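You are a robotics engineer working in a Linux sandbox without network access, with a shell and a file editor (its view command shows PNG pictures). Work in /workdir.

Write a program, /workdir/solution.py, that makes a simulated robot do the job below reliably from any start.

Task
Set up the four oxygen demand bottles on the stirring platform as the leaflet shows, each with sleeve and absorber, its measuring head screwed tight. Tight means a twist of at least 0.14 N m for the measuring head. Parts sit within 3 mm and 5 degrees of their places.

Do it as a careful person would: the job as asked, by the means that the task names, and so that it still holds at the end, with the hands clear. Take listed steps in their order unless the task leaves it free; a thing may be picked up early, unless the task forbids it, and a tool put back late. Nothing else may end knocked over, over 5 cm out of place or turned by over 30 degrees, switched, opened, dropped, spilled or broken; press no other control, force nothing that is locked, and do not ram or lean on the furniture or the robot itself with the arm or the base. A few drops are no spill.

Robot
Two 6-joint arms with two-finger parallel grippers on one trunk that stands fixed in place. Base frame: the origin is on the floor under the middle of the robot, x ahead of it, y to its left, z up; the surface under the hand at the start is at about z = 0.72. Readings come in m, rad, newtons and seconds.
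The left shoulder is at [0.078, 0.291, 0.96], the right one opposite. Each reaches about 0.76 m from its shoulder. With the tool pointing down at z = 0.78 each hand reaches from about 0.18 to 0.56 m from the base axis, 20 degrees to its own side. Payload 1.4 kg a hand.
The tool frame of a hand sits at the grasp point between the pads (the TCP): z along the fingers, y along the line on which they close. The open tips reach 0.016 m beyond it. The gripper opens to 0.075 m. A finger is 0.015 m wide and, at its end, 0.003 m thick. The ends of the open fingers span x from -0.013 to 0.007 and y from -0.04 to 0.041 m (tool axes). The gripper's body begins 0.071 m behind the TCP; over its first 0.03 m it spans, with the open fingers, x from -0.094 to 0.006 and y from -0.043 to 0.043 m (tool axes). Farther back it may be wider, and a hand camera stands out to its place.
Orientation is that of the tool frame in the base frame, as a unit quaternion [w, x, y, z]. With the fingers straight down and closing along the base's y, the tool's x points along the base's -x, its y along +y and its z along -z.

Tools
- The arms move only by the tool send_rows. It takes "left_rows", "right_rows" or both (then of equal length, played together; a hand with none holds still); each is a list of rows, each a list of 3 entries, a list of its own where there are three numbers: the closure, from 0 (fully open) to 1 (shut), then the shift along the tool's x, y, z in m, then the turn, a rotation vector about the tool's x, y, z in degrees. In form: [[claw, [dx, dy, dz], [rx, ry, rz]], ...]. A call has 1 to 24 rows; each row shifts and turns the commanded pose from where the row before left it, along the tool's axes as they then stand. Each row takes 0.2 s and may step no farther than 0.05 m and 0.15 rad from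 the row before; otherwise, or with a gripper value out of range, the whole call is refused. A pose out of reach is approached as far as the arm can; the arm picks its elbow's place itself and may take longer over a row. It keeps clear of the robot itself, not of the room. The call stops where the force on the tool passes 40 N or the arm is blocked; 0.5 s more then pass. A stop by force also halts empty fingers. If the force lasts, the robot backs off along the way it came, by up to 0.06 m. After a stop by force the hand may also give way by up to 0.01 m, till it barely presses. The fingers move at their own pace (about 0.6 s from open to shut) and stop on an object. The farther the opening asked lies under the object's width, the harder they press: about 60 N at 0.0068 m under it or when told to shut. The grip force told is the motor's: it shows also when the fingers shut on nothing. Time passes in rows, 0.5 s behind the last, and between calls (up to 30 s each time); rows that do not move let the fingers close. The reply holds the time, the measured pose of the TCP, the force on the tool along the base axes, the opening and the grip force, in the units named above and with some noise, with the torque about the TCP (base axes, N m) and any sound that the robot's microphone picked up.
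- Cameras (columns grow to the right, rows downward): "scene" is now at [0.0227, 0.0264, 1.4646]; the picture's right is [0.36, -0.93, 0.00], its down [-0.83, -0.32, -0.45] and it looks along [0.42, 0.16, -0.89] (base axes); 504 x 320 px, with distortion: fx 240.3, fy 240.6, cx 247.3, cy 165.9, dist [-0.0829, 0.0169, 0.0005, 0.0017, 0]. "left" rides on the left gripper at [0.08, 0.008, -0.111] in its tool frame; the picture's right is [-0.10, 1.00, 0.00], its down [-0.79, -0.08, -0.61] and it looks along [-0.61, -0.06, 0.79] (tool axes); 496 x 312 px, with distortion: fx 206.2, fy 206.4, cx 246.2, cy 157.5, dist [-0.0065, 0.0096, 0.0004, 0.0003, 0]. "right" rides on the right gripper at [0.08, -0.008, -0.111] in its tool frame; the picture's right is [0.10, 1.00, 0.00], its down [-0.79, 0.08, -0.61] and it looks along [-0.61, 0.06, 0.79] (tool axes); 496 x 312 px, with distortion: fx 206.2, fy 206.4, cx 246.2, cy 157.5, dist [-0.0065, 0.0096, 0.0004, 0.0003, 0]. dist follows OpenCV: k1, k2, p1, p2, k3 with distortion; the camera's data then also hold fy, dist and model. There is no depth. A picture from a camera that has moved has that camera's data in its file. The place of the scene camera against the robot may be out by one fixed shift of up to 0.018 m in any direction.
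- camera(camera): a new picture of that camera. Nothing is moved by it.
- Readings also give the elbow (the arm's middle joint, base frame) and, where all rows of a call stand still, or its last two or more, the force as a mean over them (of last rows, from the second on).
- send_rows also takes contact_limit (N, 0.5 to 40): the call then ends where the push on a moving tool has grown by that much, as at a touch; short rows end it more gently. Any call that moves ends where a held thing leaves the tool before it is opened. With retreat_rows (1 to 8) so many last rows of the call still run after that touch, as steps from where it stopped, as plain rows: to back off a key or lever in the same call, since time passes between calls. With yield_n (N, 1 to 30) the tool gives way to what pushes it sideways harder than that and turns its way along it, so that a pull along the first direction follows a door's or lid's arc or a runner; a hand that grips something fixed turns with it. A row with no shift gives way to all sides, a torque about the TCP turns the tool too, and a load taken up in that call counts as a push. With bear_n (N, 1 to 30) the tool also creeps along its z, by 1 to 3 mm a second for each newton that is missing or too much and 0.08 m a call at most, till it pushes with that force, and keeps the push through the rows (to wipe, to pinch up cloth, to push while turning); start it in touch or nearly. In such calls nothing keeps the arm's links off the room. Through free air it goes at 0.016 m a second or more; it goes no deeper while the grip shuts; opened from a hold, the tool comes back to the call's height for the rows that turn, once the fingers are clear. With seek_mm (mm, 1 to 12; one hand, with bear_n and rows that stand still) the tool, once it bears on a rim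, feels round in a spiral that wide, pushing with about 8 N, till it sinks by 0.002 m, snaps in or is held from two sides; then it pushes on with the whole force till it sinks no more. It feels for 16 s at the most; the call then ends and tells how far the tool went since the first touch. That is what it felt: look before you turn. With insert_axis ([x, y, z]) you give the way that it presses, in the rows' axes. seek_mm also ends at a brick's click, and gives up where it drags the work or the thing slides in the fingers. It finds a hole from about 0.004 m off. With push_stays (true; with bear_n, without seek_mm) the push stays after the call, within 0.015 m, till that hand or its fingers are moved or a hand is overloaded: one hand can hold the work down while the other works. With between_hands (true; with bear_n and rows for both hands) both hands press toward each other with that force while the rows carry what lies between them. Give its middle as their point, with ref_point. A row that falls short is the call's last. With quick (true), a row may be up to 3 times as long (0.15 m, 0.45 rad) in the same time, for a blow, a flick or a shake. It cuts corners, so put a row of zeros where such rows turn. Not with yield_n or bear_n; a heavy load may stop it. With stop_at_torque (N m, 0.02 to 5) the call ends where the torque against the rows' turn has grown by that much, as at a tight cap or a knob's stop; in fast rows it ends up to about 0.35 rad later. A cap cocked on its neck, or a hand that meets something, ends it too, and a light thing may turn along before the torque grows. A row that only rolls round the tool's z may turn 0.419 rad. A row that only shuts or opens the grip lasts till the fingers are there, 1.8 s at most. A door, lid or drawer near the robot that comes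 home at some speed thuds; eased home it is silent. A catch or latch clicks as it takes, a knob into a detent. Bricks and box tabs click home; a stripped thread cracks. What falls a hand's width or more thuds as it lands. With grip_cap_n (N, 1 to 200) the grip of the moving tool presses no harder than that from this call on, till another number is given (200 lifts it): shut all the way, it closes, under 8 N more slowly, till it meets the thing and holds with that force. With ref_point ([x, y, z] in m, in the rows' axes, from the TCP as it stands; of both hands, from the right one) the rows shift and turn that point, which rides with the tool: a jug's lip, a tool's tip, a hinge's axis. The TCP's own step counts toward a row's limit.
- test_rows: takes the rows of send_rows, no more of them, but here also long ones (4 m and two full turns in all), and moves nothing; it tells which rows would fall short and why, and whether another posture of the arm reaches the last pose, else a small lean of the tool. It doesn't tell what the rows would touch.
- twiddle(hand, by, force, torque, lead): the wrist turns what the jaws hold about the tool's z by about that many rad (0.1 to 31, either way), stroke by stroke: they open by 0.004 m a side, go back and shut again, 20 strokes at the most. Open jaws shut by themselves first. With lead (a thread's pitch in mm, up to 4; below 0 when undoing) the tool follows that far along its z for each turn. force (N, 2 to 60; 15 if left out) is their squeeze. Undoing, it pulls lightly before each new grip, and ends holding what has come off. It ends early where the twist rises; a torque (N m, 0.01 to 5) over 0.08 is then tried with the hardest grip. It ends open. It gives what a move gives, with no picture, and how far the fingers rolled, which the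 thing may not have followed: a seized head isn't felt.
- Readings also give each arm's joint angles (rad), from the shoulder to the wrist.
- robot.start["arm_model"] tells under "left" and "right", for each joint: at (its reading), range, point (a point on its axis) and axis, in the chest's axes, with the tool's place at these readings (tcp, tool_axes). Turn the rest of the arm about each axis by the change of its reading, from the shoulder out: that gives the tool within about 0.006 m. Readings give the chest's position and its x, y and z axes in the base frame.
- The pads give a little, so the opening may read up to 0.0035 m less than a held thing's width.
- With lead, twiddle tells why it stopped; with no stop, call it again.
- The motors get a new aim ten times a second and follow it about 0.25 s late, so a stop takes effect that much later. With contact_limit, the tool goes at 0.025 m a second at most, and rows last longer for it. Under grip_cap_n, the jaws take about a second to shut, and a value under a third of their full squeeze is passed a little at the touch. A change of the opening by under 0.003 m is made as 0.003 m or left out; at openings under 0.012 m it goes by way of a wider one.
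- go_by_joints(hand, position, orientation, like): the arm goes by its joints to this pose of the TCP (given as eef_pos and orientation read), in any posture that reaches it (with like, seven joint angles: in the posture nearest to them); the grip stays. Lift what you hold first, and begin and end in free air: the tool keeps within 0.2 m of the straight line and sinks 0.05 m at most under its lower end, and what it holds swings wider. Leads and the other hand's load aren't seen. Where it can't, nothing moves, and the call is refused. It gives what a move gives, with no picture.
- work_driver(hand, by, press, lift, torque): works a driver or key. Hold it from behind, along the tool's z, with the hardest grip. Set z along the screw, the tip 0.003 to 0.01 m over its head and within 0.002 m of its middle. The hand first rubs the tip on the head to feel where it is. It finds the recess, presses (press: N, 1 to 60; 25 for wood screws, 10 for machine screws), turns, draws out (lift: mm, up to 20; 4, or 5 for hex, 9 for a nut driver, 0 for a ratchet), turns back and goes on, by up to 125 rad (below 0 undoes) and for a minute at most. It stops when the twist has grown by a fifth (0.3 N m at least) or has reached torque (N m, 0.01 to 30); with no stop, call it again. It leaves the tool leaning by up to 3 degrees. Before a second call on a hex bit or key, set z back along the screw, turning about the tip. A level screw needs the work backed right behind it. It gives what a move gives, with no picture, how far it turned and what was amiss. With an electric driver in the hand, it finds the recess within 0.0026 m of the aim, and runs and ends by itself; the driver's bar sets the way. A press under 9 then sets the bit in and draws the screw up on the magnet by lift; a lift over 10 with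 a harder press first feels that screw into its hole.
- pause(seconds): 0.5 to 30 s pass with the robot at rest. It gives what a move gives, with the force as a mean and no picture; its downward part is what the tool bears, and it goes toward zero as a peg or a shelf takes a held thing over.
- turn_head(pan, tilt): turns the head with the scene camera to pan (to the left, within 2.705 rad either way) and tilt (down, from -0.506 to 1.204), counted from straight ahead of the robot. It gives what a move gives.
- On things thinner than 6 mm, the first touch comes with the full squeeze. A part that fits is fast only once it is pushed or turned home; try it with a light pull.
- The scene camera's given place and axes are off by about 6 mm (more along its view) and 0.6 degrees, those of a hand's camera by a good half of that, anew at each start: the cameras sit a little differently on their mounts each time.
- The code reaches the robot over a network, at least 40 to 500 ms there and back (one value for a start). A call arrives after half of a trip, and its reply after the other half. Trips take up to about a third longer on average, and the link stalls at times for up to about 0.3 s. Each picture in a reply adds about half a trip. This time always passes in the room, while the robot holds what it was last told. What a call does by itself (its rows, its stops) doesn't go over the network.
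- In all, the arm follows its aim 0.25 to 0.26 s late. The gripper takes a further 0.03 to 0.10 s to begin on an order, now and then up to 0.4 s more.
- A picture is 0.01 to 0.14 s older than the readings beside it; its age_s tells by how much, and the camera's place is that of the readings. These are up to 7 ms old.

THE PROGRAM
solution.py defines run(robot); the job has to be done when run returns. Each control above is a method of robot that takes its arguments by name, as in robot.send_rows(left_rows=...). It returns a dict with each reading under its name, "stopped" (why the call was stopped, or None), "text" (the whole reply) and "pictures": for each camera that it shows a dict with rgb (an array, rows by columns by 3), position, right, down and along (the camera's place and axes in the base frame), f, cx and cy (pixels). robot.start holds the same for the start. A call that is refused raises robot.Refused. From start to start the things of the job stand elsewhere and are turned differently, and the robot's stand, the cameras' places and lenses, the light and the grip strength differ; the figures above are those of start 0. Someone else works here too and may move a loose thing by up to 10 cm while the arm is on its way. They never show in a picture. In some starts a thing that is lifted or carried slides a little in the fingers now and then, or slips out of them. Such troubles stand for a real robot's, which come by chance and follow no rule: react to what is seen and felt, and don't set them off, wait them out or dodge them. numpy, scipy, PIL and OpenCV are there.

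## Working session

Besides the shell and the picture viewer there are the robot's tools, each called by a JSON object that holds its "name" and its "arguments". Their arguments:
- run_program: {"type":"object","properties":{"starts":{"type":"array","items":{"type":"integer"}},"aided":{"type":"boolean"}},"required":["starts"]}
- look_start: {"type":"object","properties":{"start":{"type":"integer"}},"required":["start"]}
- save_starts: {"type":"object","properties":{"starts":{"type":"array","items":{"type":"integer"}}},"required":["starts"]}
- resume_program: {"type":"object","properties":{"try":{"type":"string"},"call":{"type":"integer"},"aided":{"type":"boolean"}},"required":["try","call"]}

Start 0 reads:
time_s: 0.0
left_eef_pos: [0.291, 0.1658, 0.9859]
left_orientation: [0.003, 0.001, 1.0, 0.003]
left_ft_force: [-0.2, 0.5, 0.4]
left_wrist_torque: [0.03, -0.02, 0.01]
left_opening: 0.0749
left_grasp_force: 0.1
left_joint angles: [0.457, 0.124, 0.0, 1.669, 1.346, 1.578, 0.457]
left_elbow: [0.107, 0.2768, 1.2219]
right_eef_pos: [0.3646, -0.1495, 0.9473]
right_orientation: [0.0, -0.001, 1.0, 0.004]
right_ft_force: [0.0, -0.3, 0.2]
right_wrist_torque: [0.03, -0.01, 0.03]
right_opening: 0.0749
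right_grasp_force: 0.2
right_joint angles: [0.405, 0.417, 0.0, 1.447, 1.274, 1.564, 0.403]
right_elbow: [0.1771, -0.2502, 1.2011]
chest position: [0.0, 0.0002, 0.96]
chest axes: [[1.0, 0.0, 0.0], [0.0, 1.0, 0.0], [0.0, 0.0, 1.0]]
head pan, tilt: [0.367, 1.103]
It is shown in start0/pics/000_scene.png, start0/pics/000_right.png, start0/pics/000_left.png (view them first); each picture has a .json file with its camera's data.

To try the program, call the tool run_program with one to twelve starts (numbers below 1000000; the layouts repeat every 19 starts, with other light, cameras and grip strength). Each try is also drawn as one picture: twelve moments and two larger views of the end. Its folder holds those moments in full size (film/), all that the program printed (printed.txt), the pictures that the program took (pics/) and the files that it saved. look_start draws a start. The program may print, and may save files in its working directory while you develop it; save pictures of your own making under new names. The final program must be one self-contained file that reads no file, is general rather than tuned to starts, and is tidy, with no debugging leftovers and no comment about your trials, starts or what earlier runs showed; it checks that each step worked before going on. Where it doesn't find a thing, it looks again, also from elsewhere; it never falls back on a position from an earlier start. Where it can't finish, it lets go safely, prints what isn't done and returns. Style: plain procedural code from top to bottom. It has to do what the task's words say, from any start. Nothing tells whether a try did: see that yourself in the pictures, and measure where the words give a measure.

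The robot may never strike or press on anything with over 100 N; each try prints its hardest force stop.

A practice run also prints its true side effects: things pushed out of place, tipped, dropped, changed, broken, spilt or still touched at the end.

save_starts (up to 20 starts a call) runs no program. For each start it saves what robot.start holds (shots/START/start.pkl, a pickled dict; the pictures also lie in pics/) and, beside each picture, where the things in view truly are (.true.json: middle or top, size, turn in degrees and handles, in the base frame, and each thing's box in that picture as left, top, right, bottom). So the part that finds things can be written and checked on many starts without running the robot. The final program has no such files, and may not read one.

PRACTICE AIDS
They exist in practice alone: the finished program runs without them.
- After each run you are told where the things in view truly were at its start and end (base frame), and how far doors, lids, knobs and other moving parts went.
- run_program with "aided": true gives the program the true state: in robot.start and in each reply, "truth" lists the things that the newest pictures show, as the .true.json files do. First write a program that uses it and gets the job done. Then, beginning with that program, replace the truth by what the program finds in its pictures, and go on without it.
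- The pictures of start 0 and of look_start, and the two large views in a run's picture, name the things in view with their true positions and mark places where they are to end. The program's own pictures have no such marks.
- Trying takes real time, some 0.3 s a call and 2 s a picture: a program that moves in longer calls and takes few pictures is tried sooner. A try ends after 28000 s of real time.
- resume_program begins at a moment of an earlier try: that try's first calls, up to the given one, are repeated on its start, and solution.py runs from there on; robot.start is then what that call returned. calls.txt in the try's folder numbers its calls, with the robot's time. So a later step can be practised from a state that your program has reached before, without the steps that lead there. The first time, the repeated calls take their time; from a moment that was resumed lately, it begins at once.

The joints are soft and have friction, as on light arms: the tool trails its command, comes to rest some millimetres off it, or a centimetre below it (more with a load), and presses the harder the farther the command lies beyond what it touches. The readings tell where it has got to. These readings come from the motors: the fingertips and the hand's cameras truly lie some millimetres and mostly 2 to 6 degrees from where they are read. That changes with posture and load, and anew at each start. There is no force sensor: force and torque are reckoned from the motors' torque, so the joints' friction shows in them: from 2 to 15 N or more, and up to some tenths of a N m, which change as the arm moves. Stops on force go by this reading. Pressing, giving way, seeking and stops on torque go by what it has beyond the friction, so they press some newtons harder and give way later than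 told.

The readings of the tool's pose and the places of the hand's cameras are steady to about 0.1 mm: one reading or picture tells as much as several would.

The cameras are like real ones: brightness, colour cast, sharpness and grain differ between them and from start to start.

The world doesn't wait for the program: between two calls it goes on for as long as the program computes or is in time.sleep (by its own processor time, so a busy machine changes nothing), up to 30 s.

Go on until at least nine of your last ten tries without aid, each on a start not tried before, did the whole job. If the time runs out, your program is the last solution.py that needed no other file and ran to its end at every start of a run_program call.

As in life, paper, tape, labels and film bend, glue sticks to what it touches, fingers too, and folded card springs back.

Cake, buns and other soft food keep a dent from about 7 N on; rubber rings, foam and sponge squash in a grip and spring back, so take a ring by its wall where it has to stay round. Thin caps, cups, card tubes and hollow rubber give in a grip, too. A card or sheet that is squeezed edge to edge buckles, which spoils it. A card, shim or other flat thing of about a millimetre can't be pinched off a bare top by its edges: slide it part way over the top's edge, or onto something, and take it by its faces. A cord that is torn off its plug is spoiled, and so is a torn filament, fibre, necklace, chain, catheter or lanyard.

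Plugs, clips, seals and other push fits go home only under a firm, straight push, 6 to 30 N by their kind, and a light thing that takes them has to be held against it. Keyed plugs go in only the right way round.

```bash
cd /workdir && ls -laR . | head -100 && cat start0/pics/*.json
```

```text
.:
total 16
drwxr-xr-x  4 agent agent 4096 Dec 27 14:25 .
drwxr-xr-x 22 root  root  4096 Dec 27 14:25 ..
drwxr-xr-x  2 agent agent 4096 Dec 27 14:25 pics
drwxr-xr-x  3 agent agent 4096 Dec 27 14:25 start0

./pics:
total 8
drwxr-xr-x 2 agent agent 4096 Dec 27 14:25 .
drwxr-xr-x 4 agent agent 4096 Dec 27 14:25 ..

./start0:
total 12
drwxr-xr-x 3 agent agent 4096 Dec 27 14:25 .
drwxr-xr-x 4 agent agent 4096 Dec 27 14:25 ..
drwxr-xr-x 2 agent agent 4096 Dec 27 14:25 pics

./start0/pics:
total 716
drwxr-xr-x 2 agent agent   4096 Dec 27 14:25 .
drwxr-xr-x 3 agent agent   4096 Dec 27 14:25 ..
-rw-r--r-- 1 agent agent    275 Jan  1  1970 000_left.json
-rw-r--r-- 1 agent agent 231170 Jan  1  1970 000_left.png
-rw-r--r-- 1 agent agent    275 Jan  1  1970 000_right.json
-rw-r--r-- 1 agent agent 228231 Jan  1  1970 000_right.png
-rw-r--r-- 1 agent agent    275 Jan  1  1970 000_scene.json
-rw-r--r-- 1 agent agent 246716 Jan  1  1970 000_scene.png
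{"position": [0.2108, 0.1743, 1.0968], "right": [0.0981, 0.9951, 0.0049], "down": [0.7829, -0.0802, 0.617], "along": [0.6144, -0.0568, -0.787], "f": 206.2, "cx": 246.2, "cy": 157.5, "fy": 206.4, "dist": [-0.0065, 0.0096, 0.0004, 0.0003, 0], "model": "radial", "age_s": 0.031}{"position": [0.2833, -0.1578, 1.0574], "right": [-0.0995, 0.995, 0.0081], "down": [0.7873, 0.0737, 0.6121], "along": [0.6085, 0.0672, -0.7907], "f": 206.2, "cx": 246.2, "cy": 157.5, "fy": 206.4, "dist": [-0.0065, 0.0096, 0.0004, 0.0003, 0], "model": "radial", "age_s": 0.03}{"position": [0.0227, 0.0264, 1.4646], "right": [0.358, -0.9337, 0.0], "down": [-0.8336, -0.3196, -0.4505], "along": [0.4206, 0.1613, -0.8928], "f": 240.3, "cx": 247.3, "cy": 165.9, "fy": 240.6, "dist": [-0.0829, 0.0169, 0.0005, 0.0017, 0], "model": "radial", "age_s": 0.026}
```

View /workdir/start0/pics/000_scene.png

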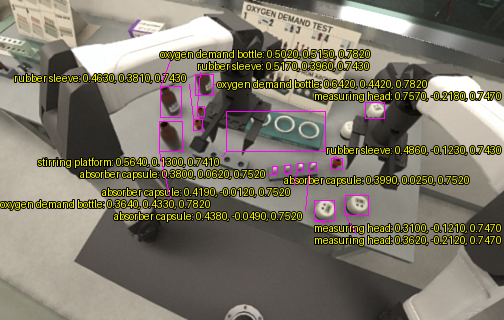

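View /workdir/start0/pics/000_left.png

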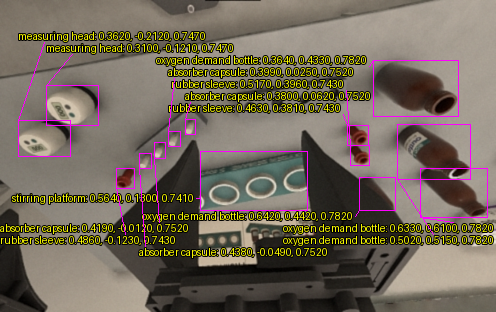

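View /workdir/start0/pics/000_right.png

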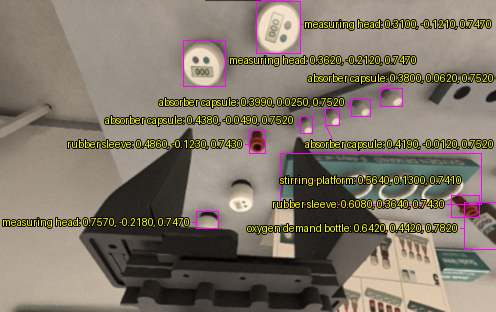

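{"name": "save_starts", "arguments": {"starts": [0,1,2,3,4,5,6,7,8,9,10,11,12,13,14,15,16,17,18]}}

```text
shots/0: start.pkl, pics/000_scene.true.json, pics/000_right.true.json, pics/000_left.true.json
shots/1: start.pkl, pics/000_scene.true.json, pics/000_right.true.json, pics/000_left.true.json
shots/2: start.pkl, pics/000_scene.true.json, pics/000_right.true.json, pics/000_left.true.json
shots/3: start.pkl, pics/000_scene.true.json, pics/000_right.true.json, pics/000_left.true.json
shots/4: start.pkl, pics/000_scene.true.json, pics/000_right.true.json, pics/000_left.true.json
shots/5: start.pkl, pics/000_scene.true.json, pics/000_right.true.json, pics/000_left.true.json
shots/6: start.pkl, pics/000_scene.true.json, pics/000_right.true.json, pics/000_left.true.json
shots/7: start.pkl, pics/000_scene.true.json, pics/000_right.true.json, pics/000_left.true.json
shots/8: start.pkl, pics/000_scene.true.json, pics/000_right.true.json, pics/000_left.true.json
shots/9: start.pkl, pics/000_scene.true.json, pics/000_right.true.json, pics/000_left.true.json
shots/10: start.pkl, pics/000_scene.true.json, pics/000_right.true.json, pics/000_left.true.json
shots/11: start.pkl, pics/000_scene.true.json, pics/000_right.true.json, pics/000_left.true.json
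shots/12: start.pkl, pics/000_scene.true.json, pics/000_right.true.json, pics/000_left.true.json
shots/13: start.pkl, pics/000_scene.true.json, pics/000_right.true.json, pics/000_left.true.json
shots/14: start.pkl, pics/000_scene.true.json, pics/000_right.true.json, pics/000_left.true.json
shots/15: start.pkl, pics/000_scene.true.json, pics/000_right.true.json, pics/000_left.true.json
shots/16: start.pkl, pics/000_scene.true.json, pics/000_right.true.json, pics/000_left.true.json
shots/17: start.pkl, pics/000_scene.true.json, pics/000_right.true.json, pics/000_left.true.json
shots/18: start.pkl, pics/000_scene.true.json, pics/000_right.true.json, pics/000_left.true.json
```

```bash
cd /workdir && nproc && free -g && python3 -V && python3 -c "import cv2, numpy, scipy; print(cv2.__version__, numpy.__version__, scipy.__version__)"; pip list 2>/dev/null
```

```text
2
               total        used        free      shared  buff/cache   available
Mem:               3           0           3           0           0           3
Swap:              0           0           0
Python 3.13.15
4.12.0 2.3.5 1.16.1
```

```bash
cd /workdir && ls -R shots/0 && cat shots/0/pics/000_scene.true.json && python3 -c "
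import pickle
d=pickle.load(open('shots/0/start.pkl','rb'))
for k,v in d.items():
    if k=='pictures':
        for c,p in v.items(): print(c,{a:(b if a!='rgb' else b.shape) for a,b in p.items()})
    else: print(k,':',v)
"
```

```text
shots/0:
pics
start.pkl

shots/0/pics:
000_left.json
000_left.png
000_left.true.json
000_right.json
000_right.png
000_right.true.json
000_scene.json
000_scene.png
000_scene.true.json
{"time_s": 0.0, "things": [{"name": "stirring platform", "centre": [0.564, 0.13, 0.741], "size": [0.37, 0.11, 0.042], "yaw": -86.0, "tilt": 0, "foot_top_z": [0.72, 0.762], "box": [226, 111, 325, 151]}, {"name": "oxygen demand bottle", "centre": [0.642, 0.442, 0.782], "size": [0.056, 0.056, 0.125], "yaw": 9.0, "tilt": 0, "foot_top_z": [0.72, 0.845], "box": [195, 74, 213, 95]}, {"name": "rubber sleeve", "centre": [0.463, 0.381, 0.743], "size": [0.03, 0.029, 0.046], "yaw": -30.0, "tilt": 0, "foot_top_z": [0.72, 0.766], "box": [193, 119, 202, 130]}, {"name": "absorber capsule", "centre": [0.38, 0.062, 0.752], "size": [0.012, 0.012, 0.05], "yaw": -62.0, "tilt": 0, "foot_top_z": [0.727, 0.777], "box": [272, 166, 277, 174]}, {"name": "oxygen demand bottle", "centre": [0.633, 0.61, 0.782], "size": [0.056, 0.056, 0.125], "yaw": 112.0, "tilt": 0, "foot_top_z": [0.72, 0.845]}, {"name": "rubber sleeve", "centre": [0.517, 0.396, 0.743], "size": [0.03, 0.029, 0.046], "yaw": -96.0, "tilt": 0, "foot_top_z": [0.72, 0.766], "box": [197, 106, 204, 116]}, {"name": "absorber capsule", "centre": [0.399, 0.025, 0.752], "size": [0.012, 0.012, 0.05], "yaw": -62.0, "tilt": 0, "foot_top_z": [0.727, 0.777], "box": [284, 165, 290, 173]}, {"name": "oxygen demand bottle", "centre": [0.502, 0.515, 0.782], "size": [0.056, 0.056, 0.125], "yaw": -10.0, "tilt": 0, "foot_top_z": [0.72, 0.845], "box":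 [160, 86, 181, 117]}, {"name": "rubber sleeve", "centre": [0.608, 0.364, 0.743], "size": [0.03, 0.029, 0.046], "yaw": -72.0, "tilt": 0, "foot_top_z": [0.72, 0.766]}, {"name": "absorber capsule", "centre": [0.419, -0.012, 0.752], "size": [0.012, 0.012, 0.05], "yaw": -62.0, "tilt": 0, "foot_top_z": [0.727, 0.777], "box": [297, 163, 303, 171]}, {"name": "oxygen demand bottle", "centre": [0.364, 0.433, 0.782], "size": [0.056, 0.056, 0.125], "yaw": 98.0, "tilt": 0, "foot_top_z": [0.72, 0.845], "box": [159, 121, 182, 151]}, {"name": "rubber sleeve", "centre": [0.486, -0.123, 0.743], "size": [0.03, 0.029, 0.046], "yaw": 152.0, "tilt": 0, "foot_top_z": [0.72, 0.766], "box": [331, 158, 342, 169]}, {"name": "absorber capsule", "centre": [0.438, -0.049, 0.752], "size": [0.012, 0.012, 0.05], "yaw": -62.0, "tilt": 0, "foot_top_z": [0.727, 0.777], "box": [309, 162, 316, 171]}, {"name": "measuring head", "centre": [0.31, -0.121, 0.747], "size": [0.052, 0.052, 0.054], "yaw": 170.0, "tilt": 0, "foot_top_z": [0.72, 0.774], "box": [314, 200, 334, 220]}, {"name": "measuring head", "centre": [0.362, -0.212, 0.747], "size": [0.052, 0.052, 0.054], "yaw": -86.0, "tilt": 0, "foot_top_z": [0.72, 0.774], "box": [345, 195, 368, 215]}, {"name": "measuring head", "centre": [0.757, -0.218, 0.747], "size": [0.052, 0.052, 0.054], "yaw": 129.0, "tilt": 0, "foot_top_z": [0.72, 0.774], "box": [365, 102, 384, 118]}]}stopped : None
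text : time_s: 0.0
left_eef_pos: [0.291, 0.1658, 0.9859]
left_orientation: [0.003, 0.001, 1.0, 0.003]
left_ft_force: [-0.2, 0.5, 0.4]
left_wrist_torque: [0.03, -0.02, 0.01]
left_opening: 0.0749
left_grasp_force: 0.1
left_joint angles: [0.457, 0.124, 0.0, 1.669, 1.346, 1.578, 0.457]
left_elbow: [0.107, 0.2768, 1.2219]
right_eef_pos: [0.3646, -0.1495, 0.9473]
right_orientation: [0.0, -0.001, 1.0, 0.004]
right_ft_force: [0.0, -0.3, 0.2]
right_wrist_torque: [0.03, -0.01, 0.03]
right_opening: 0.0749
right_grasp_force: 0.2
right_joint angles: [0.405, 0.417, 0.0, 1.447, 1.274, 1.564, 0.403]
right_elbow: [0.1771, -0.2502, 1.2011]
chest position: [0.0, 0.0002, 0.96]
chest axes: [[1.0, 0.0, 0.0], [0.0, 1.0, 0.0], [0.0, 0.0, 1.0]]
head pan, tilt: [0.367, 1.103]
time_s : 0.0
left_eef_pos : [0.291, 0.1658, 0.9859]
left_orientation : [0.003, 0.001, 1.0, 0.003]
left_ft_force : [-0.2, 0.5, 0.4]
left_wrist_torque : [0.03, -0.02, 0.01]
left_opening : 0.0749
left_grasp_force : 0.1
left_joint angles : [0.457, 0.124, 0.0, 1.669, 1.346, 1.578, 0.457]
left_elbow : [0.107, 0.2768, 1.2219]
right_eef_pos : [0.3646, -0.1495, 0.9473]
right_orientation : [0.0, -0.001, 1.0, 0.004]
right_ft_force : [0.0, -0.3, 0.2]
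right_wrist_torque : [0.03, -0.01, 0.03]
right_opening : 0.0749
right_grasp_force : 0.2
right_joint angles : [0.405, 0.417, 0.0, 1.447, 1.274, 1.564, 0.403]
right_elbow : [0.1771, -0.2502, 1.2011]
chest position : [0.0, 0.0002, 0.96]
chest axes : [[1.0, 0.0, 0.0], [0.0, 1.0, 0.0], [0.0, 0.0, 1.0]]
head pan, tilt : [0.367, 1.103]
scene {'position': array([0.0227, 0.0264, 1.4646]), 'right': array([ 0.358 , -0.9337,  0.    ]), 'down': array([-0.8336, -0.3196, -0.4505]), 'along': array([ 0.4206,  0.1613, -0.8928]), 'f': 240.3, 'cx': 247.3, 'cy': 165.9, 'fy': 240.6, 'dist': array([-0.0829,  0.0169,  0.0005,  0.0017,  0.    ]), 'model': 'radial', 'age_s': 0.026, 'rgb': (320, 504, 3)}
right {'position': array([ 0.2833, -0.1578,  1.0574]), 'right': array([-0.0995,  0.995 ,  0.0081]), 'down': array([0.7873, 0.0737, 0.6121]), 'along': array([ 0.6085,  0.0672, -0.7907]), 'f': 206.2, 'cx': 246.2, 'cy': 157.5, 'fy': 206.4, 'dist': array([-0.0065,  0.0096,  0.0004,  0.0003,  0.    ]), 'model': 'radial', 'age_s': 0.03, 'rgb': (312, 496, 3)}
left {'position': array([0.2108, 0.1743, 1.0968]), 'right': array([0.0981, 0.9951, 0.0049]), 'down': array([ 0.7829, -0.0802,  0.617 ]), 'along': array([ 0.6144, -0.0568, -0.787 ]), 'f': 206.2, 'cx': 246.2, 'cy': 157.5, 'fy': 206.4, 'dist': array([-0.0065,  0.0096,  0.0004,  0.0003,  0.    ]), 'model': 'radial', 'age_s': 0.031, 'rgb': (312, 496, 3)}
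arm_model : {'left': {'at': [0.45728, 0.12462, 0.0, 1.66801, 1.34495, 1.5776, 0.4564], 'range': [[-2.58309, 3.01942], [-1.53589, 2.05949], [0.0, 0.0], [0.03491, 3.05433], [-1.53589, 1.53589], [0.03491, 3.10669], [-2.05949, 2.05949]], 'point': [[0.06, 0.3, -0.0409], [0.0779, 0.2911, 0.0], [0.0779, 0.2911, 0.0], [0.1074, 0.2767, 0.262], [0.3336, 0.1653, 0.2666], [0.3694, 0.1477, 0.1928], [0.3342, 0.1653, 0.1573]], 'axis': [[0.0, 0.0, -1.0], [0.4416, 0.8972, 0.0], [0.0, 0.0, 0.0], [0.4416, 0.8972, 0.0], [0.4416, 0.8972, 0.0], [0.8972, -0.4416, 0.004], [-0.0067, -0.0044, 1.0]], 'slides': [False, False, False, False, False, False, False], 'tcp': [0.291, 0.1659, 0.026], 'tool_axes': [[-1.0, 0.0009, -0.0067], [0.0008, 1.0, 0.0044], [0.0067, 0.0044, -1.0]]}, 'right': {'at': [0.40439, 0.41783, 0.0, 1.44775, 1.27357, 1.56294, 0.403], 'range': [[-2.58309, 3.01942], [-1.53589, 2.05949], [0.0, 0.0], [0.03491, 3.05433], [-1.53589, 1.53589], [0.03491, 3.10669], [-2.05949, 2.05949]], 'point': [[0.06, -0.3, -0.0409], [0.0784, -0.2921, 0.0], [0.0784, -0.2921, 0.0], [0.1769, -0.25, 0.2413], [0.4084, -0.1509, 0.2275], [0.4449, -0.1353, 0.1536], [0.4086, -0.1505, 0.1182]], 'axis': [[0.0, 0.0, 1.0], [-0.3934, 0.9194, 0.0], [0.0, 0.0, 0.0], [-0.3934, 0.9194, 0.0], [-0.3934, 0.9194, 0.0], [-0.9194, -0.3934, -0.0025], [-0.0007, 0.0082, -1.0]], 'slides': [False, False, False, False, False, False, False], 'tcp': [0.3645, -0.1495, -0.0127], 'tool_axes': [[-1.0, -0.0013, 0.0007], [-0.0013, 1.0, 0.0082], [-0.0007, 0.0082, -1.0]]}}
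```

```bash
cd /workdir && mkdir -p v && python3 -c "
import pickle, cv2, numpy as np
d=pickle.load(open('shots/0/start.pkl','rb'))
for c in ['scene','left','right']:
    im=d['pictures'][c]['rgb'][:,:,::-1]
    cv2.imwrite(f'v/s0_{c}.png',cv2.resize(im,None,fx=3,fy=3,interpolation=cv2.INTER_CUBIC))
"
```

```text
(no output)
```

View /workdir/v/s0_scene.png

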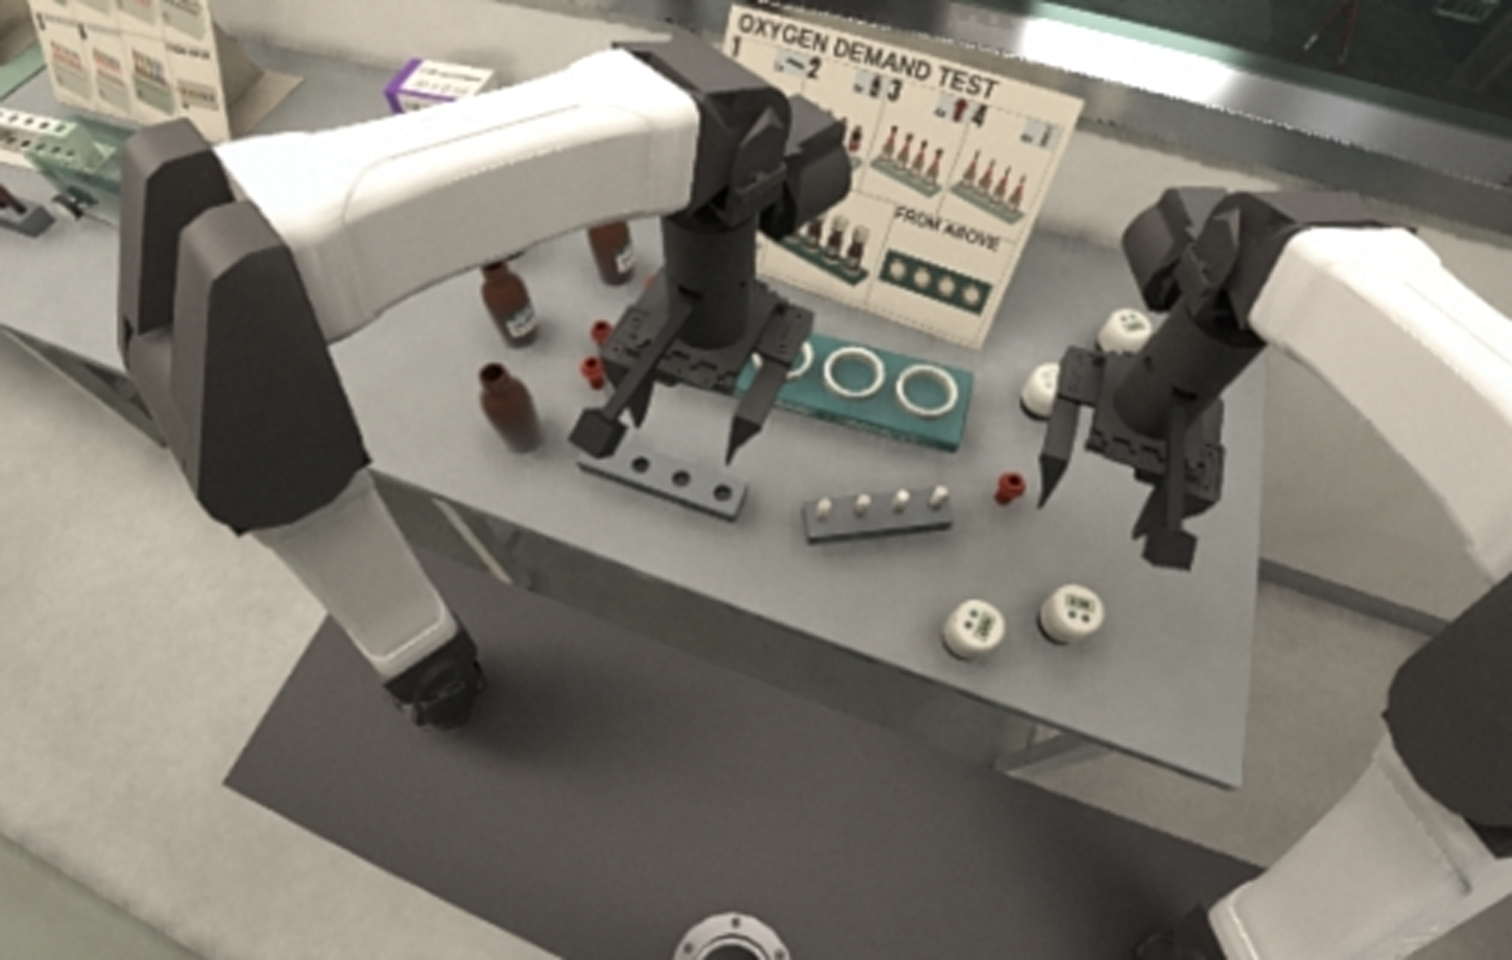

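```bash
cd /workdir && cat > lay.py <<'E'
import json,pickle,numpy as np
for s in range(19):
    th={}
    for c in ['scene','left','right']:
        for t in json.load(open(f'shots/{s}/pics/000_{c}.true.json'))['things']:
            th[(t['name'],tuple(t['centre']))]=t
    d=pickle.load(open(f'shots/{s}/start.pkl','rb'))
    print('START',s,d['left_eef_pos'],d['right_eef_pos'],d['head pan, tilt'],d['chest position'])
    by={}
    for (n,c),t in th.items(): by.setdefault(n,[]).append(t)
    for n,l in by.items():
        print('  ',n,l[0]['size'],l[0]['foot_top_z'],' '.join(f"({t['centre'][0]:.3f},{t['centre'][1]:.3f}"+(f",y{t['yaw']:.0f}" if 'plat' in n else '')+(f",t{t['tilt']}" if t['tilt'] else '')+")" for t in l))
E
python3 lay.py
```

```text
START 0 [0.291, 0.1658, 0.9859] [0.3646, -0.1495, 0.9473] [0.367, 1.103] [0.0, 0.0002, 0.96]
   stirring platform [0.37, 0.11, 0.042] [0.72, 0.762] (0.564,0.130,y-86)
   oxygen demand bottle [0.056, 0.056, 0.125] [0.72, 0.845] (0.642,0.442) (0.633,0.610) (0.502,0.515) (0.364,0.433)
   rubber sleeve [0.03, 0.029, 0.046] [0.72, 0.766] (0.463,0.381) (0.517,0.396) (0.608,0.364) (0.486,-0.123)
   absorber capsule [0.012, 0.012, 0.05] [0.727, 0.777] (0.380,0.062) (0.399,0.025) (0.419,-0.012) (0.438,-0.049)
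   measuring head [0.052, 0.052, 0.054] [0.72, 0.774] (0.310,-0.121) (0.362,-0.212) (0.757,-0.218)
START 1 [0.2721, 0.5779, 0.9486] [0.2708, -0.0388, 0.9782] [0.25, 1.025] [0.0001, -0.0, 0.96]
   stirring platform [0.37, 0.11, 0.042] [0.72, 0.762] (0.452,0.237,y-96)
   oxygen demand bottle [0.056, 0.056, 0.125] [0.72, 0.845] (0.588,0.207) (0.507,0.680) (0.435,0.585) (0.576,0.543)
   rubber sleeve [0.03, 0.029, 0.046] [0.72, 0.766] (0.247,0.451) (0.332,0.608) (0.485,0.512) (0.323,0.547)
   absorber capsule [0.012, 0.012, 0.05] [0.727, 0.777] (0.324,0.146) (0.324,0.104) (0.323,0.062) (0.323,0.020)
   measuring head [0.052, 0.052, 0.054] [0.72, 0.774] (0.597,-0.028) (0.468,-0.037) (0.489,-0.196)
START 2 [0.2751, 0.443, 0.9692] [0.2936, -0.1587, 1.0146] [0.112, 0.97] [0.0001, 0.0, 0.96]
   stirring platform [0.37, 0.11, 0.042] [0.72, 0.762] (0.613,0.060,y-105)
   oxygen demand bottle [0.056, 0.056, 0.125] [0.72, 0.845] (0.356,0.366) (0.742,0.401) (0.443,0.517) (0.779,0.504)
   rubber sleeve [0.03, 0.029, 0.046] [0.72, 0.766] (0.699,0.316) (0.567,0.334) (0.444,0.403) (0.477,0.071)
   absorber capsule [0.012, 0.012, 0.05] [0.727, 0.777] (0.459,0.005) (0.438,-0.031) (0.416,-0.067) (0.395,-0.104)
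   measuring head [0.052, 0.052, 0.054] [0.72, 0.774] (0.540,-0.211) (0.719,-0.226) (0.418,-0.240)
START 3 [0.2894, 0.4235, 0.9958] [0.327, -0.2194, 0.9469] [0.126, 1.049] [-0.0001, -0.0001, 0.96]
   stirring platform [0.37, 0.11, 0.042] [0.72, 0.762] (0.521,0.054,y-91)
   oxygen demand bottle [0.056, 0.056, 0.125] [0.72, 0.845] (0.694,0.385) (0.476,0.333) (0.460,0.432) (0.660,0.127)
   rubber sleeve [0.03, 0.029, 0.046] [0.72, 0.766] (0.363,0.016) (0.545,0.458) (0.422,0.010) (0.298,-0.102)
   absorber capsule [0.012, 0.012, 0.05] [0.727, 0.777] (0.400,-0.059) (0.386,-0.099) (0.372,-0.138) (0.359,-0.178)
   measuring head [0.052, 0.052, 0.054] [0.72, 0.774] (0.396,-0.297) (0.542,-0.209) (0.716,-0.278)
START 4 [0.2704, 0.0428, 0.9953] [0.3426, -0.1952, 0.9469] [0.126, 1.005] [0.0, -0.0002, 0.9601]
   stirring platform [0.37, 0.11, 0.042] [0.72, 0.762] (0.402,0.016,y-93)
   oxygen demand bottle [0.056, 0.056, 0.125] [0.72, 0.845] (0.498,0.282) (0.579,0.451) (0.247,0.349) (0.428,0.463)
   rubber sleeve [0.03, 0.029, 0.046] [0.72, 0.766] (0.360,0.258) (0.275,0.105) (0.315,0.311) (0.206,-0.138)
   absorber capsule [0.012, 0.012, 0.05] [0.727, 0.777] (0.299,-0.019) (0.296,-0.061) (0.293,-0.103) (0.290,-0.145)
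   measuring head [0.052, 0.052, 0.054] [0.72, 0.774] (0.472,-0.320) (0.349,-0.381) (0.541,-0.217)
START 5 [0.222, 0.5011, 0.9942] [0.2692, -0.0387, 0.947] [0.456, 1.063] [-0.0001, -0.0002, 0.9601]
   stirring platform [0.37, 0.11, 0.042] [0.72, 0.762] (0.479,0.190,y-87)
   oxygen demand bottle [0.056, 0.056, 0.125] [0.72, 0.845] (0.487,0.580) (0.676,0.536) (0.286,0.634) (0.489,0.474)
   rubber sleeve [0.03, 0.029, 0.046] [0.72, 0.766] (0.651,0.465) (0.423,0.417) (0.295,0.201) (0.586,0.330)
   absorber capsule [0.012, 0.012, 0.05] [0.727, 0.777] (0.349,0.148) (0.347,0.106) (0.345,0.064) (0.343,0.022)
   measuring head [0.052, 0.052, 0.054] [0.72, 0.774] (0.316,-0.093) (0.559,-0.067) (0.460,-0.109)
START 6 [0.3015, 0.1415, 1.0224] [0.2576, -0.4652, 1.0128] [0.122, 1.038] [0.0, -0.0, 0.96]
   stirring platform [0.37, 0.11, 0.042] [0.72, 0.762] (0.521,0.107,y-88)
   oxygen demand bottle [0.056, 0.056, 0.125] [0.72, 0.845] (0.726,0.361) (0.590,0.388) (0.689,0.459) (0.345,0.403)
   rubber sleeve [0.03, 0.029, 0.046] [0.72, 0.766] (0.426,0.222) (0.421,0.164) (0.321,0.025) (0.483,0.449)
   absorber capsule [0.012, 0.012, 0.05] [0.727, 0.777] (0.389,0.054) (0.389,0.012) (0.389,-0.030) (0.389,-0.072)
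   measuring head [0.052, 0.052, 0.054] [0.72, 0.774] (0.505,-0.152) (0.667,-0.196) (0.423,-0.243)
START 7 [0.2344, 0.4918, 0.9855] [0.3203, -0.0917, 0.9475] [0.382, 1.11] [-0.0, 0.0, 0.9601]
   stirring platform [0.37, 0.11, 0.042] [0.72, 0.762] (0.478,0.165,y-90)
   oxygen demand bottle [0.056, 0.056, 0.125] [0.72, 0.845] (0.517,0.519) (0.525,0.692) (0.269,0.493) (0.642,0.457)
   rubber sleeve [0.03, 0.029, 0.046] [0.72, 0.766] (0.389,0.467) (0.580,0.196) (0.379,0.079) (0.366,-0.087)
   absorber capsule [0.012, 0.012, 0.05] [0.727, 0.777] (0.257,0.128) (0.262,0.087) (0.267,0.045) (0.272,0.003)
   measuring head [0.052, 0.052, 0.054] [0.72, 0.774] (0.577,-0.148) (0.481,-0.104) (0.460,-0.205)
START 8 [0.3549, 0.4899, 0.9467] [0.3331, -0.2061, 0.9875] [0.318, 1.11] [0.0001, 0.0, 0.96]
   stirring platform [0.37, 0.11, 0.042] [0.72, 0.762] (0.468,0.123,y-96)
   oxygen demand bottle [0.056, 0.056, 0.125] [0.72, 0.845] (0.619,0.537) (0.278,0.601) (0.462,0.464) (0.343,0.387)
   rubber sleeve [0.03, 0.029, 0.046] [0.72, 0.766] (0.186,0.319) (0.353,0.284) (0.359,0.225) (0.276,0.440)
   absorber capsule [0.012, 0.012, 0.05] [0.727, 0.777] (0.267,0.006) (0.261,-0.036) (0.254,-0.077) (0.248,-0.119)
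   measuring head [0.052, 0.052, 0.054] [0.72, 0.774] (0.449,-0.215) (0.270,-0.238) (0.424,-0.321)
START 9 [0.2818, 0.4391, 0.9697] [0.3245, -0.2243, 0.9855] [0.216, 0.965] [-0.0001, 0.0, 0.9598]
   stirring platform [0.37, 0.11, 0.042] [0.72, 0.762] (0.620,0.016,y-90)
   oxygen demand bottle [0.056, 0.056, 0.125] [0.72, 0.845] (0.598,0.288) (0.739,0.485) (0.535,0.438) (0.403,0.455)
   rubber sleeve [0.03, 0.029, 0.046] [0.72, 0.766] (0.612,0.511) (0.360,0.322) (0.491,0.198) (0.347,0.105)
   absorber capsule [0.012, 0.012, 0.05] [0.727, 0.777] (0.468,0.015) (0.446,-0.021) (0.424,-0.056) (0.401,-0.092)
   measuring head [0.052, 0.052, 0.054] [0.72, 0.774] (0.753,-0.347) (0.396,-0.164) (0.632,-0.316)
START 10 [0.368, 0.4601, 0.9474] [0.308, -0.2454, 0.9917] [0.131, 1.094] [0.0001, 0.0002, 0.9599]
   stirring platform [0.37, 0.11, 0.042] [0.72, 0.762] (0.443,0.040,y-92)
   oxygen demand bottle [0.056, 0.056, 0.125] [0.72, 0.845] (0.369,0.332) (0.610,0.333) (0.374,0.518) (0.486,0.456)
   rubber sleeve [0.03, 0.029, 0.046] [0.72, 0.766] (0.234,0.378) (0.227,0.482) (0.292,0.061) (0.238,-0.223)
   absorber capsule [0.012, 0.012, 0.05] [0.727, 0.777] (0.268,0.003) (0.268,-0.039) (0.268,-0.081) (0.268,-0.123)
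   measuring head [0.052, 0.052, 0.054] [0.72, 0.774] (0.386,-0.195) (0.544,-0.240) (0.363,-0.354)
START 11 [0.3831, 0.4325, 0.9441] [0.295, -0.2619, 0.9829] [0.286, 1.096] [0.0002, -0.0, 0.96]
   stirring platform [0.37, 0.11, 0.042] [0.72, 0.762] (0.457,0.049,y-83)
   oxygen demand bottle [0.056, 0.056, 0.125] [0.72, 0.845] (0.590,0.223) (0.375,0.341) (0.548,0.414) (0.343,0.425)
   rubber sleeve [0.03, 0.029, 0.046] [0.72, 0.766] (0.462,0.279) (0.284,0.313) (0.245,0.077) (0.603,0.006)
   absorber capsule [0.012, 0.012, 0.05] [0.727, 0.777] (0.331,-0.100) (0.318,-0.140) (0.306,-0.180) (0.293,-0.220)
   measuring head [0.052, 0.052, 0.054] [0.72, 0.774] (0.434,-0.385) (0.576,-0.216) (0.556,-0.324)
START 12 [0.231, 0.4945, 1.0165] [0.3234, -0.0798, 0.9477] [0.346, 1.089] [-0.0001, 0.0001, 0.9601]
   stirring platform [0.37, 0.11, 0.042] [0.72, 0.762] (0.486,0.203,y-90)
   oxygen demand bottle [0.056, 0.056, 0.125] [0.72, 0.845] (0.674,0.500) (0.430,0.721) (0.410,0.621) (0.451,0.499)
   rubber sleeve [0.03, 0.029, 0.046] [0.72, 0.766] (0.560,0.491) (0.592,0.216) (0.335,0.597) (0.375,0.377)
   absorber capsule [0.012, 0.012, 0.05] [0.727, 0.777] (0.279,0.128) (0.280,0.086) (0.280,0.044) (0.281,0.002)
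   measuring head [0.052, 0.052, 0.054] [0.72, 0.774] (0.348,-0.144) (0.376,0.056) (0.610,-0.184)
START 13 [0.3261, 0.2222, 0.9883] [0.2672, -0.0493, 0.9484] [0.375, 1.087] [-0.0001, -0.0001, 0.96]
   stirring platform [0.37, 0.11, 0.042] [0.72, 0.762] (0.390,0.172,y-95)
   oxygen demand bottle [0.056, 0.056, 0.125] [0.72, 0.845] (0.452,0.609) (0.429,0.456) (0.327,0.562) (0.636,0.506)
   rubber sleeve [0.03, 0.029, 0.046] [0.72, 0.766] (0.266,0.215) (0.547,0.410) (0.202,0.286) (0.510,0.111)
   absorber capsule [0.012, 0.012, 0.05] [0.727, 0.777] (0.272,0.143) (0.260,0.103) (0.249,0.062) (0.237,0.022)
   measuring head [0.052, 0.052, 0.054] [0.72, 0.774] (0.280,-0.098) (0.521,0.033) (0.481,-0.075)
START 14 [0.3077, 0.2479, 0.9743] [0.3238, -0.0815, 0.9477] [0.422, 1.086] [0.0002, -0.0001, 0.9601]
   stirring platform [0.37, 0.11, 0.042] [0.72, 0.762] (0.412,0.202,y-87)
   oxygen demand bottle [0.056, 0.056, 0.125] [0.72, 0.845] (0.224,0.582) (0.506,0.471) (0.414,0.501) (0.510,0.632)
   rubber sleeve [0.03, 0.029, 0.046] [0.72, 0.766] (0.389,0.425) (0.248,0.226) (0.294,0.348) (0.531,0.316)
   absorber capsule [0.012, 0.012, 0.05] [0.727, 0.777] (0.293,0.148) (0.281,0.108) (0.270,0.068) (0.258,0.027)
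   measuring head [0.052, 0.052, 0.054] [0.72, 0.774] (0.389,-0.049) (0.300,-0.079) (0.528,-0.151)
START 15 [0.3561, 0.1698, 0.9482] [0.3144, -0.1081, 0.9855] [0.298, 1.134] [-0.0, -0.0, 0.9599]
   stirring platform [0.37, 0.11, 0.042] [0.72, 0.762] (0.519,0.051,y93)
   oxygen demand bottle [0.056, 0.056, 0.125] [0.72, 0.845] (0.474,0.534) (0.357,0.580) (0.447,0.356) (0.754,0.452)
   rubber sleeve [0.03, 0.029, 0.046] [0.72, 0.766] (0.291,0.227) (0.310,0.362) (0.442,0.425) (0.548,0.374)
   absorber capsule [0.012, 0.012, 0.05] [0.727, 0.777] (0.311,0.068) (0.319,0.027) (0.327,-0.014) (0.334,-0.056)
   measuring head [0.052, 0.052, 0.054] [0.72, 0.774] (0.556,-0.210) (0.402,-0.189) (0.630,-0.046)
START 16 [0.3418, 0.5064, 0.9472] [0.3572, -0.1607, 0.9479] [-0.065, 0.923] [0.0001, 0.0001, 0.96]
   stirring platform [0.37, 0.11, 0.042] [0.72, 0.762] (0.481,-0.009,y75)
   oxygen demand bottle [0.056, 0.056, 0.125] [0.72, 0.845] (0.545,0.344) (0.397,0.243) (0.463,0.473) (0.498,0.564)
   rubber sleeve [0.03, 0.029, 0.046] [0.72, 0.766] (0.254,0.144) (0.385,0.350) (0.353,0.409) (0.575,0.250)
   absorber capsule [0.012, 0.012, 0.05] [0.727, 0.777] (0.315,0.067) (0.317,0.025) (0.320,-0.017) (0.323,-0.059)
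   measuring head [0.052, 0.052, 0.054] [0.72, 0.774] (0.313,-0.336) (0.305,-0.253) (0.714,-0.195)
START 17 [0.3631, 0.1552, 0.9471] [0.2586, -0.0843, 1.0153] [0.265, 1.108] [-0.0001, -0.0001, 0.96]
   stirring platform [0.37, 0.11, 0.042] [0.72, 0.762] (0.426,0.115,y-89)
   oxygen demand bottle [0.056, 0.056, 0.125] [0.72, 0.845] (0.359,0.423) (0.239,0.451) (0.500,0.403)
   rubber sleeve [0.03, 0.029, 0.046] [0.72, 0.766] (0.347,0.338) (0.206,0.071) (0.335,-0.165) (0.334,0.169)
   absorber capsule [0.012, 0.012, 0.05] [0.727, 0.777] (0.267,0.109) (0.269,0.067) (0.271,0.025) (0.273,-0.017)
   measuring head [0.052, 0.052, 0.054] [0.72, 0.774] (0.522,-0.123) (0.411,-0.143) (0.381,-0.273) (0.228,-0.098)
START 18 [0.3366, 0.2067, 0.9799] [0.2846, -0.4295, 0.9724] [0.367, 1.025] [0.0001, 0.0, 0.9601]
   stirring platform [0.37, 0.11, 0.042] [0.72, 0.762] (0.488,0.252,y125)
   oxygen demand bottle [0.056, 0.056, 0.125] [0.72, 0.845] (0.208,0.467) (0.301,0.419) (0.278,0.544) (0.126,0.521)
   rubber sleeve [0.03, 0.029, 0.046] [0.72, 0.766] (0.238,0.345) (0.227,0.282) (0.447,0.080) (0.194,0.170)
   absorber capsule [0.012, 0.012, 0.05] [0.727, 0.777] (0.340,0.024) (0.380,0.009) (0.419,-0.006) (0.459,-0.020)
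   measuring head [0.052, 0.052, 0.054] [0.72, 0.774] (0.524,-0.122) (0.629,-0.144) (0.698,0.003)
```

```bash
cd /workdir && python3 -c "
import pickle, cv2, numpy as np
ims=[]
for s in range(1,19):
    d=pickle.load(open(f'shots/{s}/start.pkl','rb'))
    im=d['pictures']['scene']['rgb'][:,:,::-1].copy()
    cv2.putText(im,str(s),(5,20),0,0.7,(0,255,255),2)
    ims.append(im)
for k in range(2):
    cv2.imwrite(f'v/all{k}.png',np.vstack([np.hstack(ims[9*k+3*i:9*k+3*i+3]) for i in range(3)]))
"
```

```text
(no output)
```

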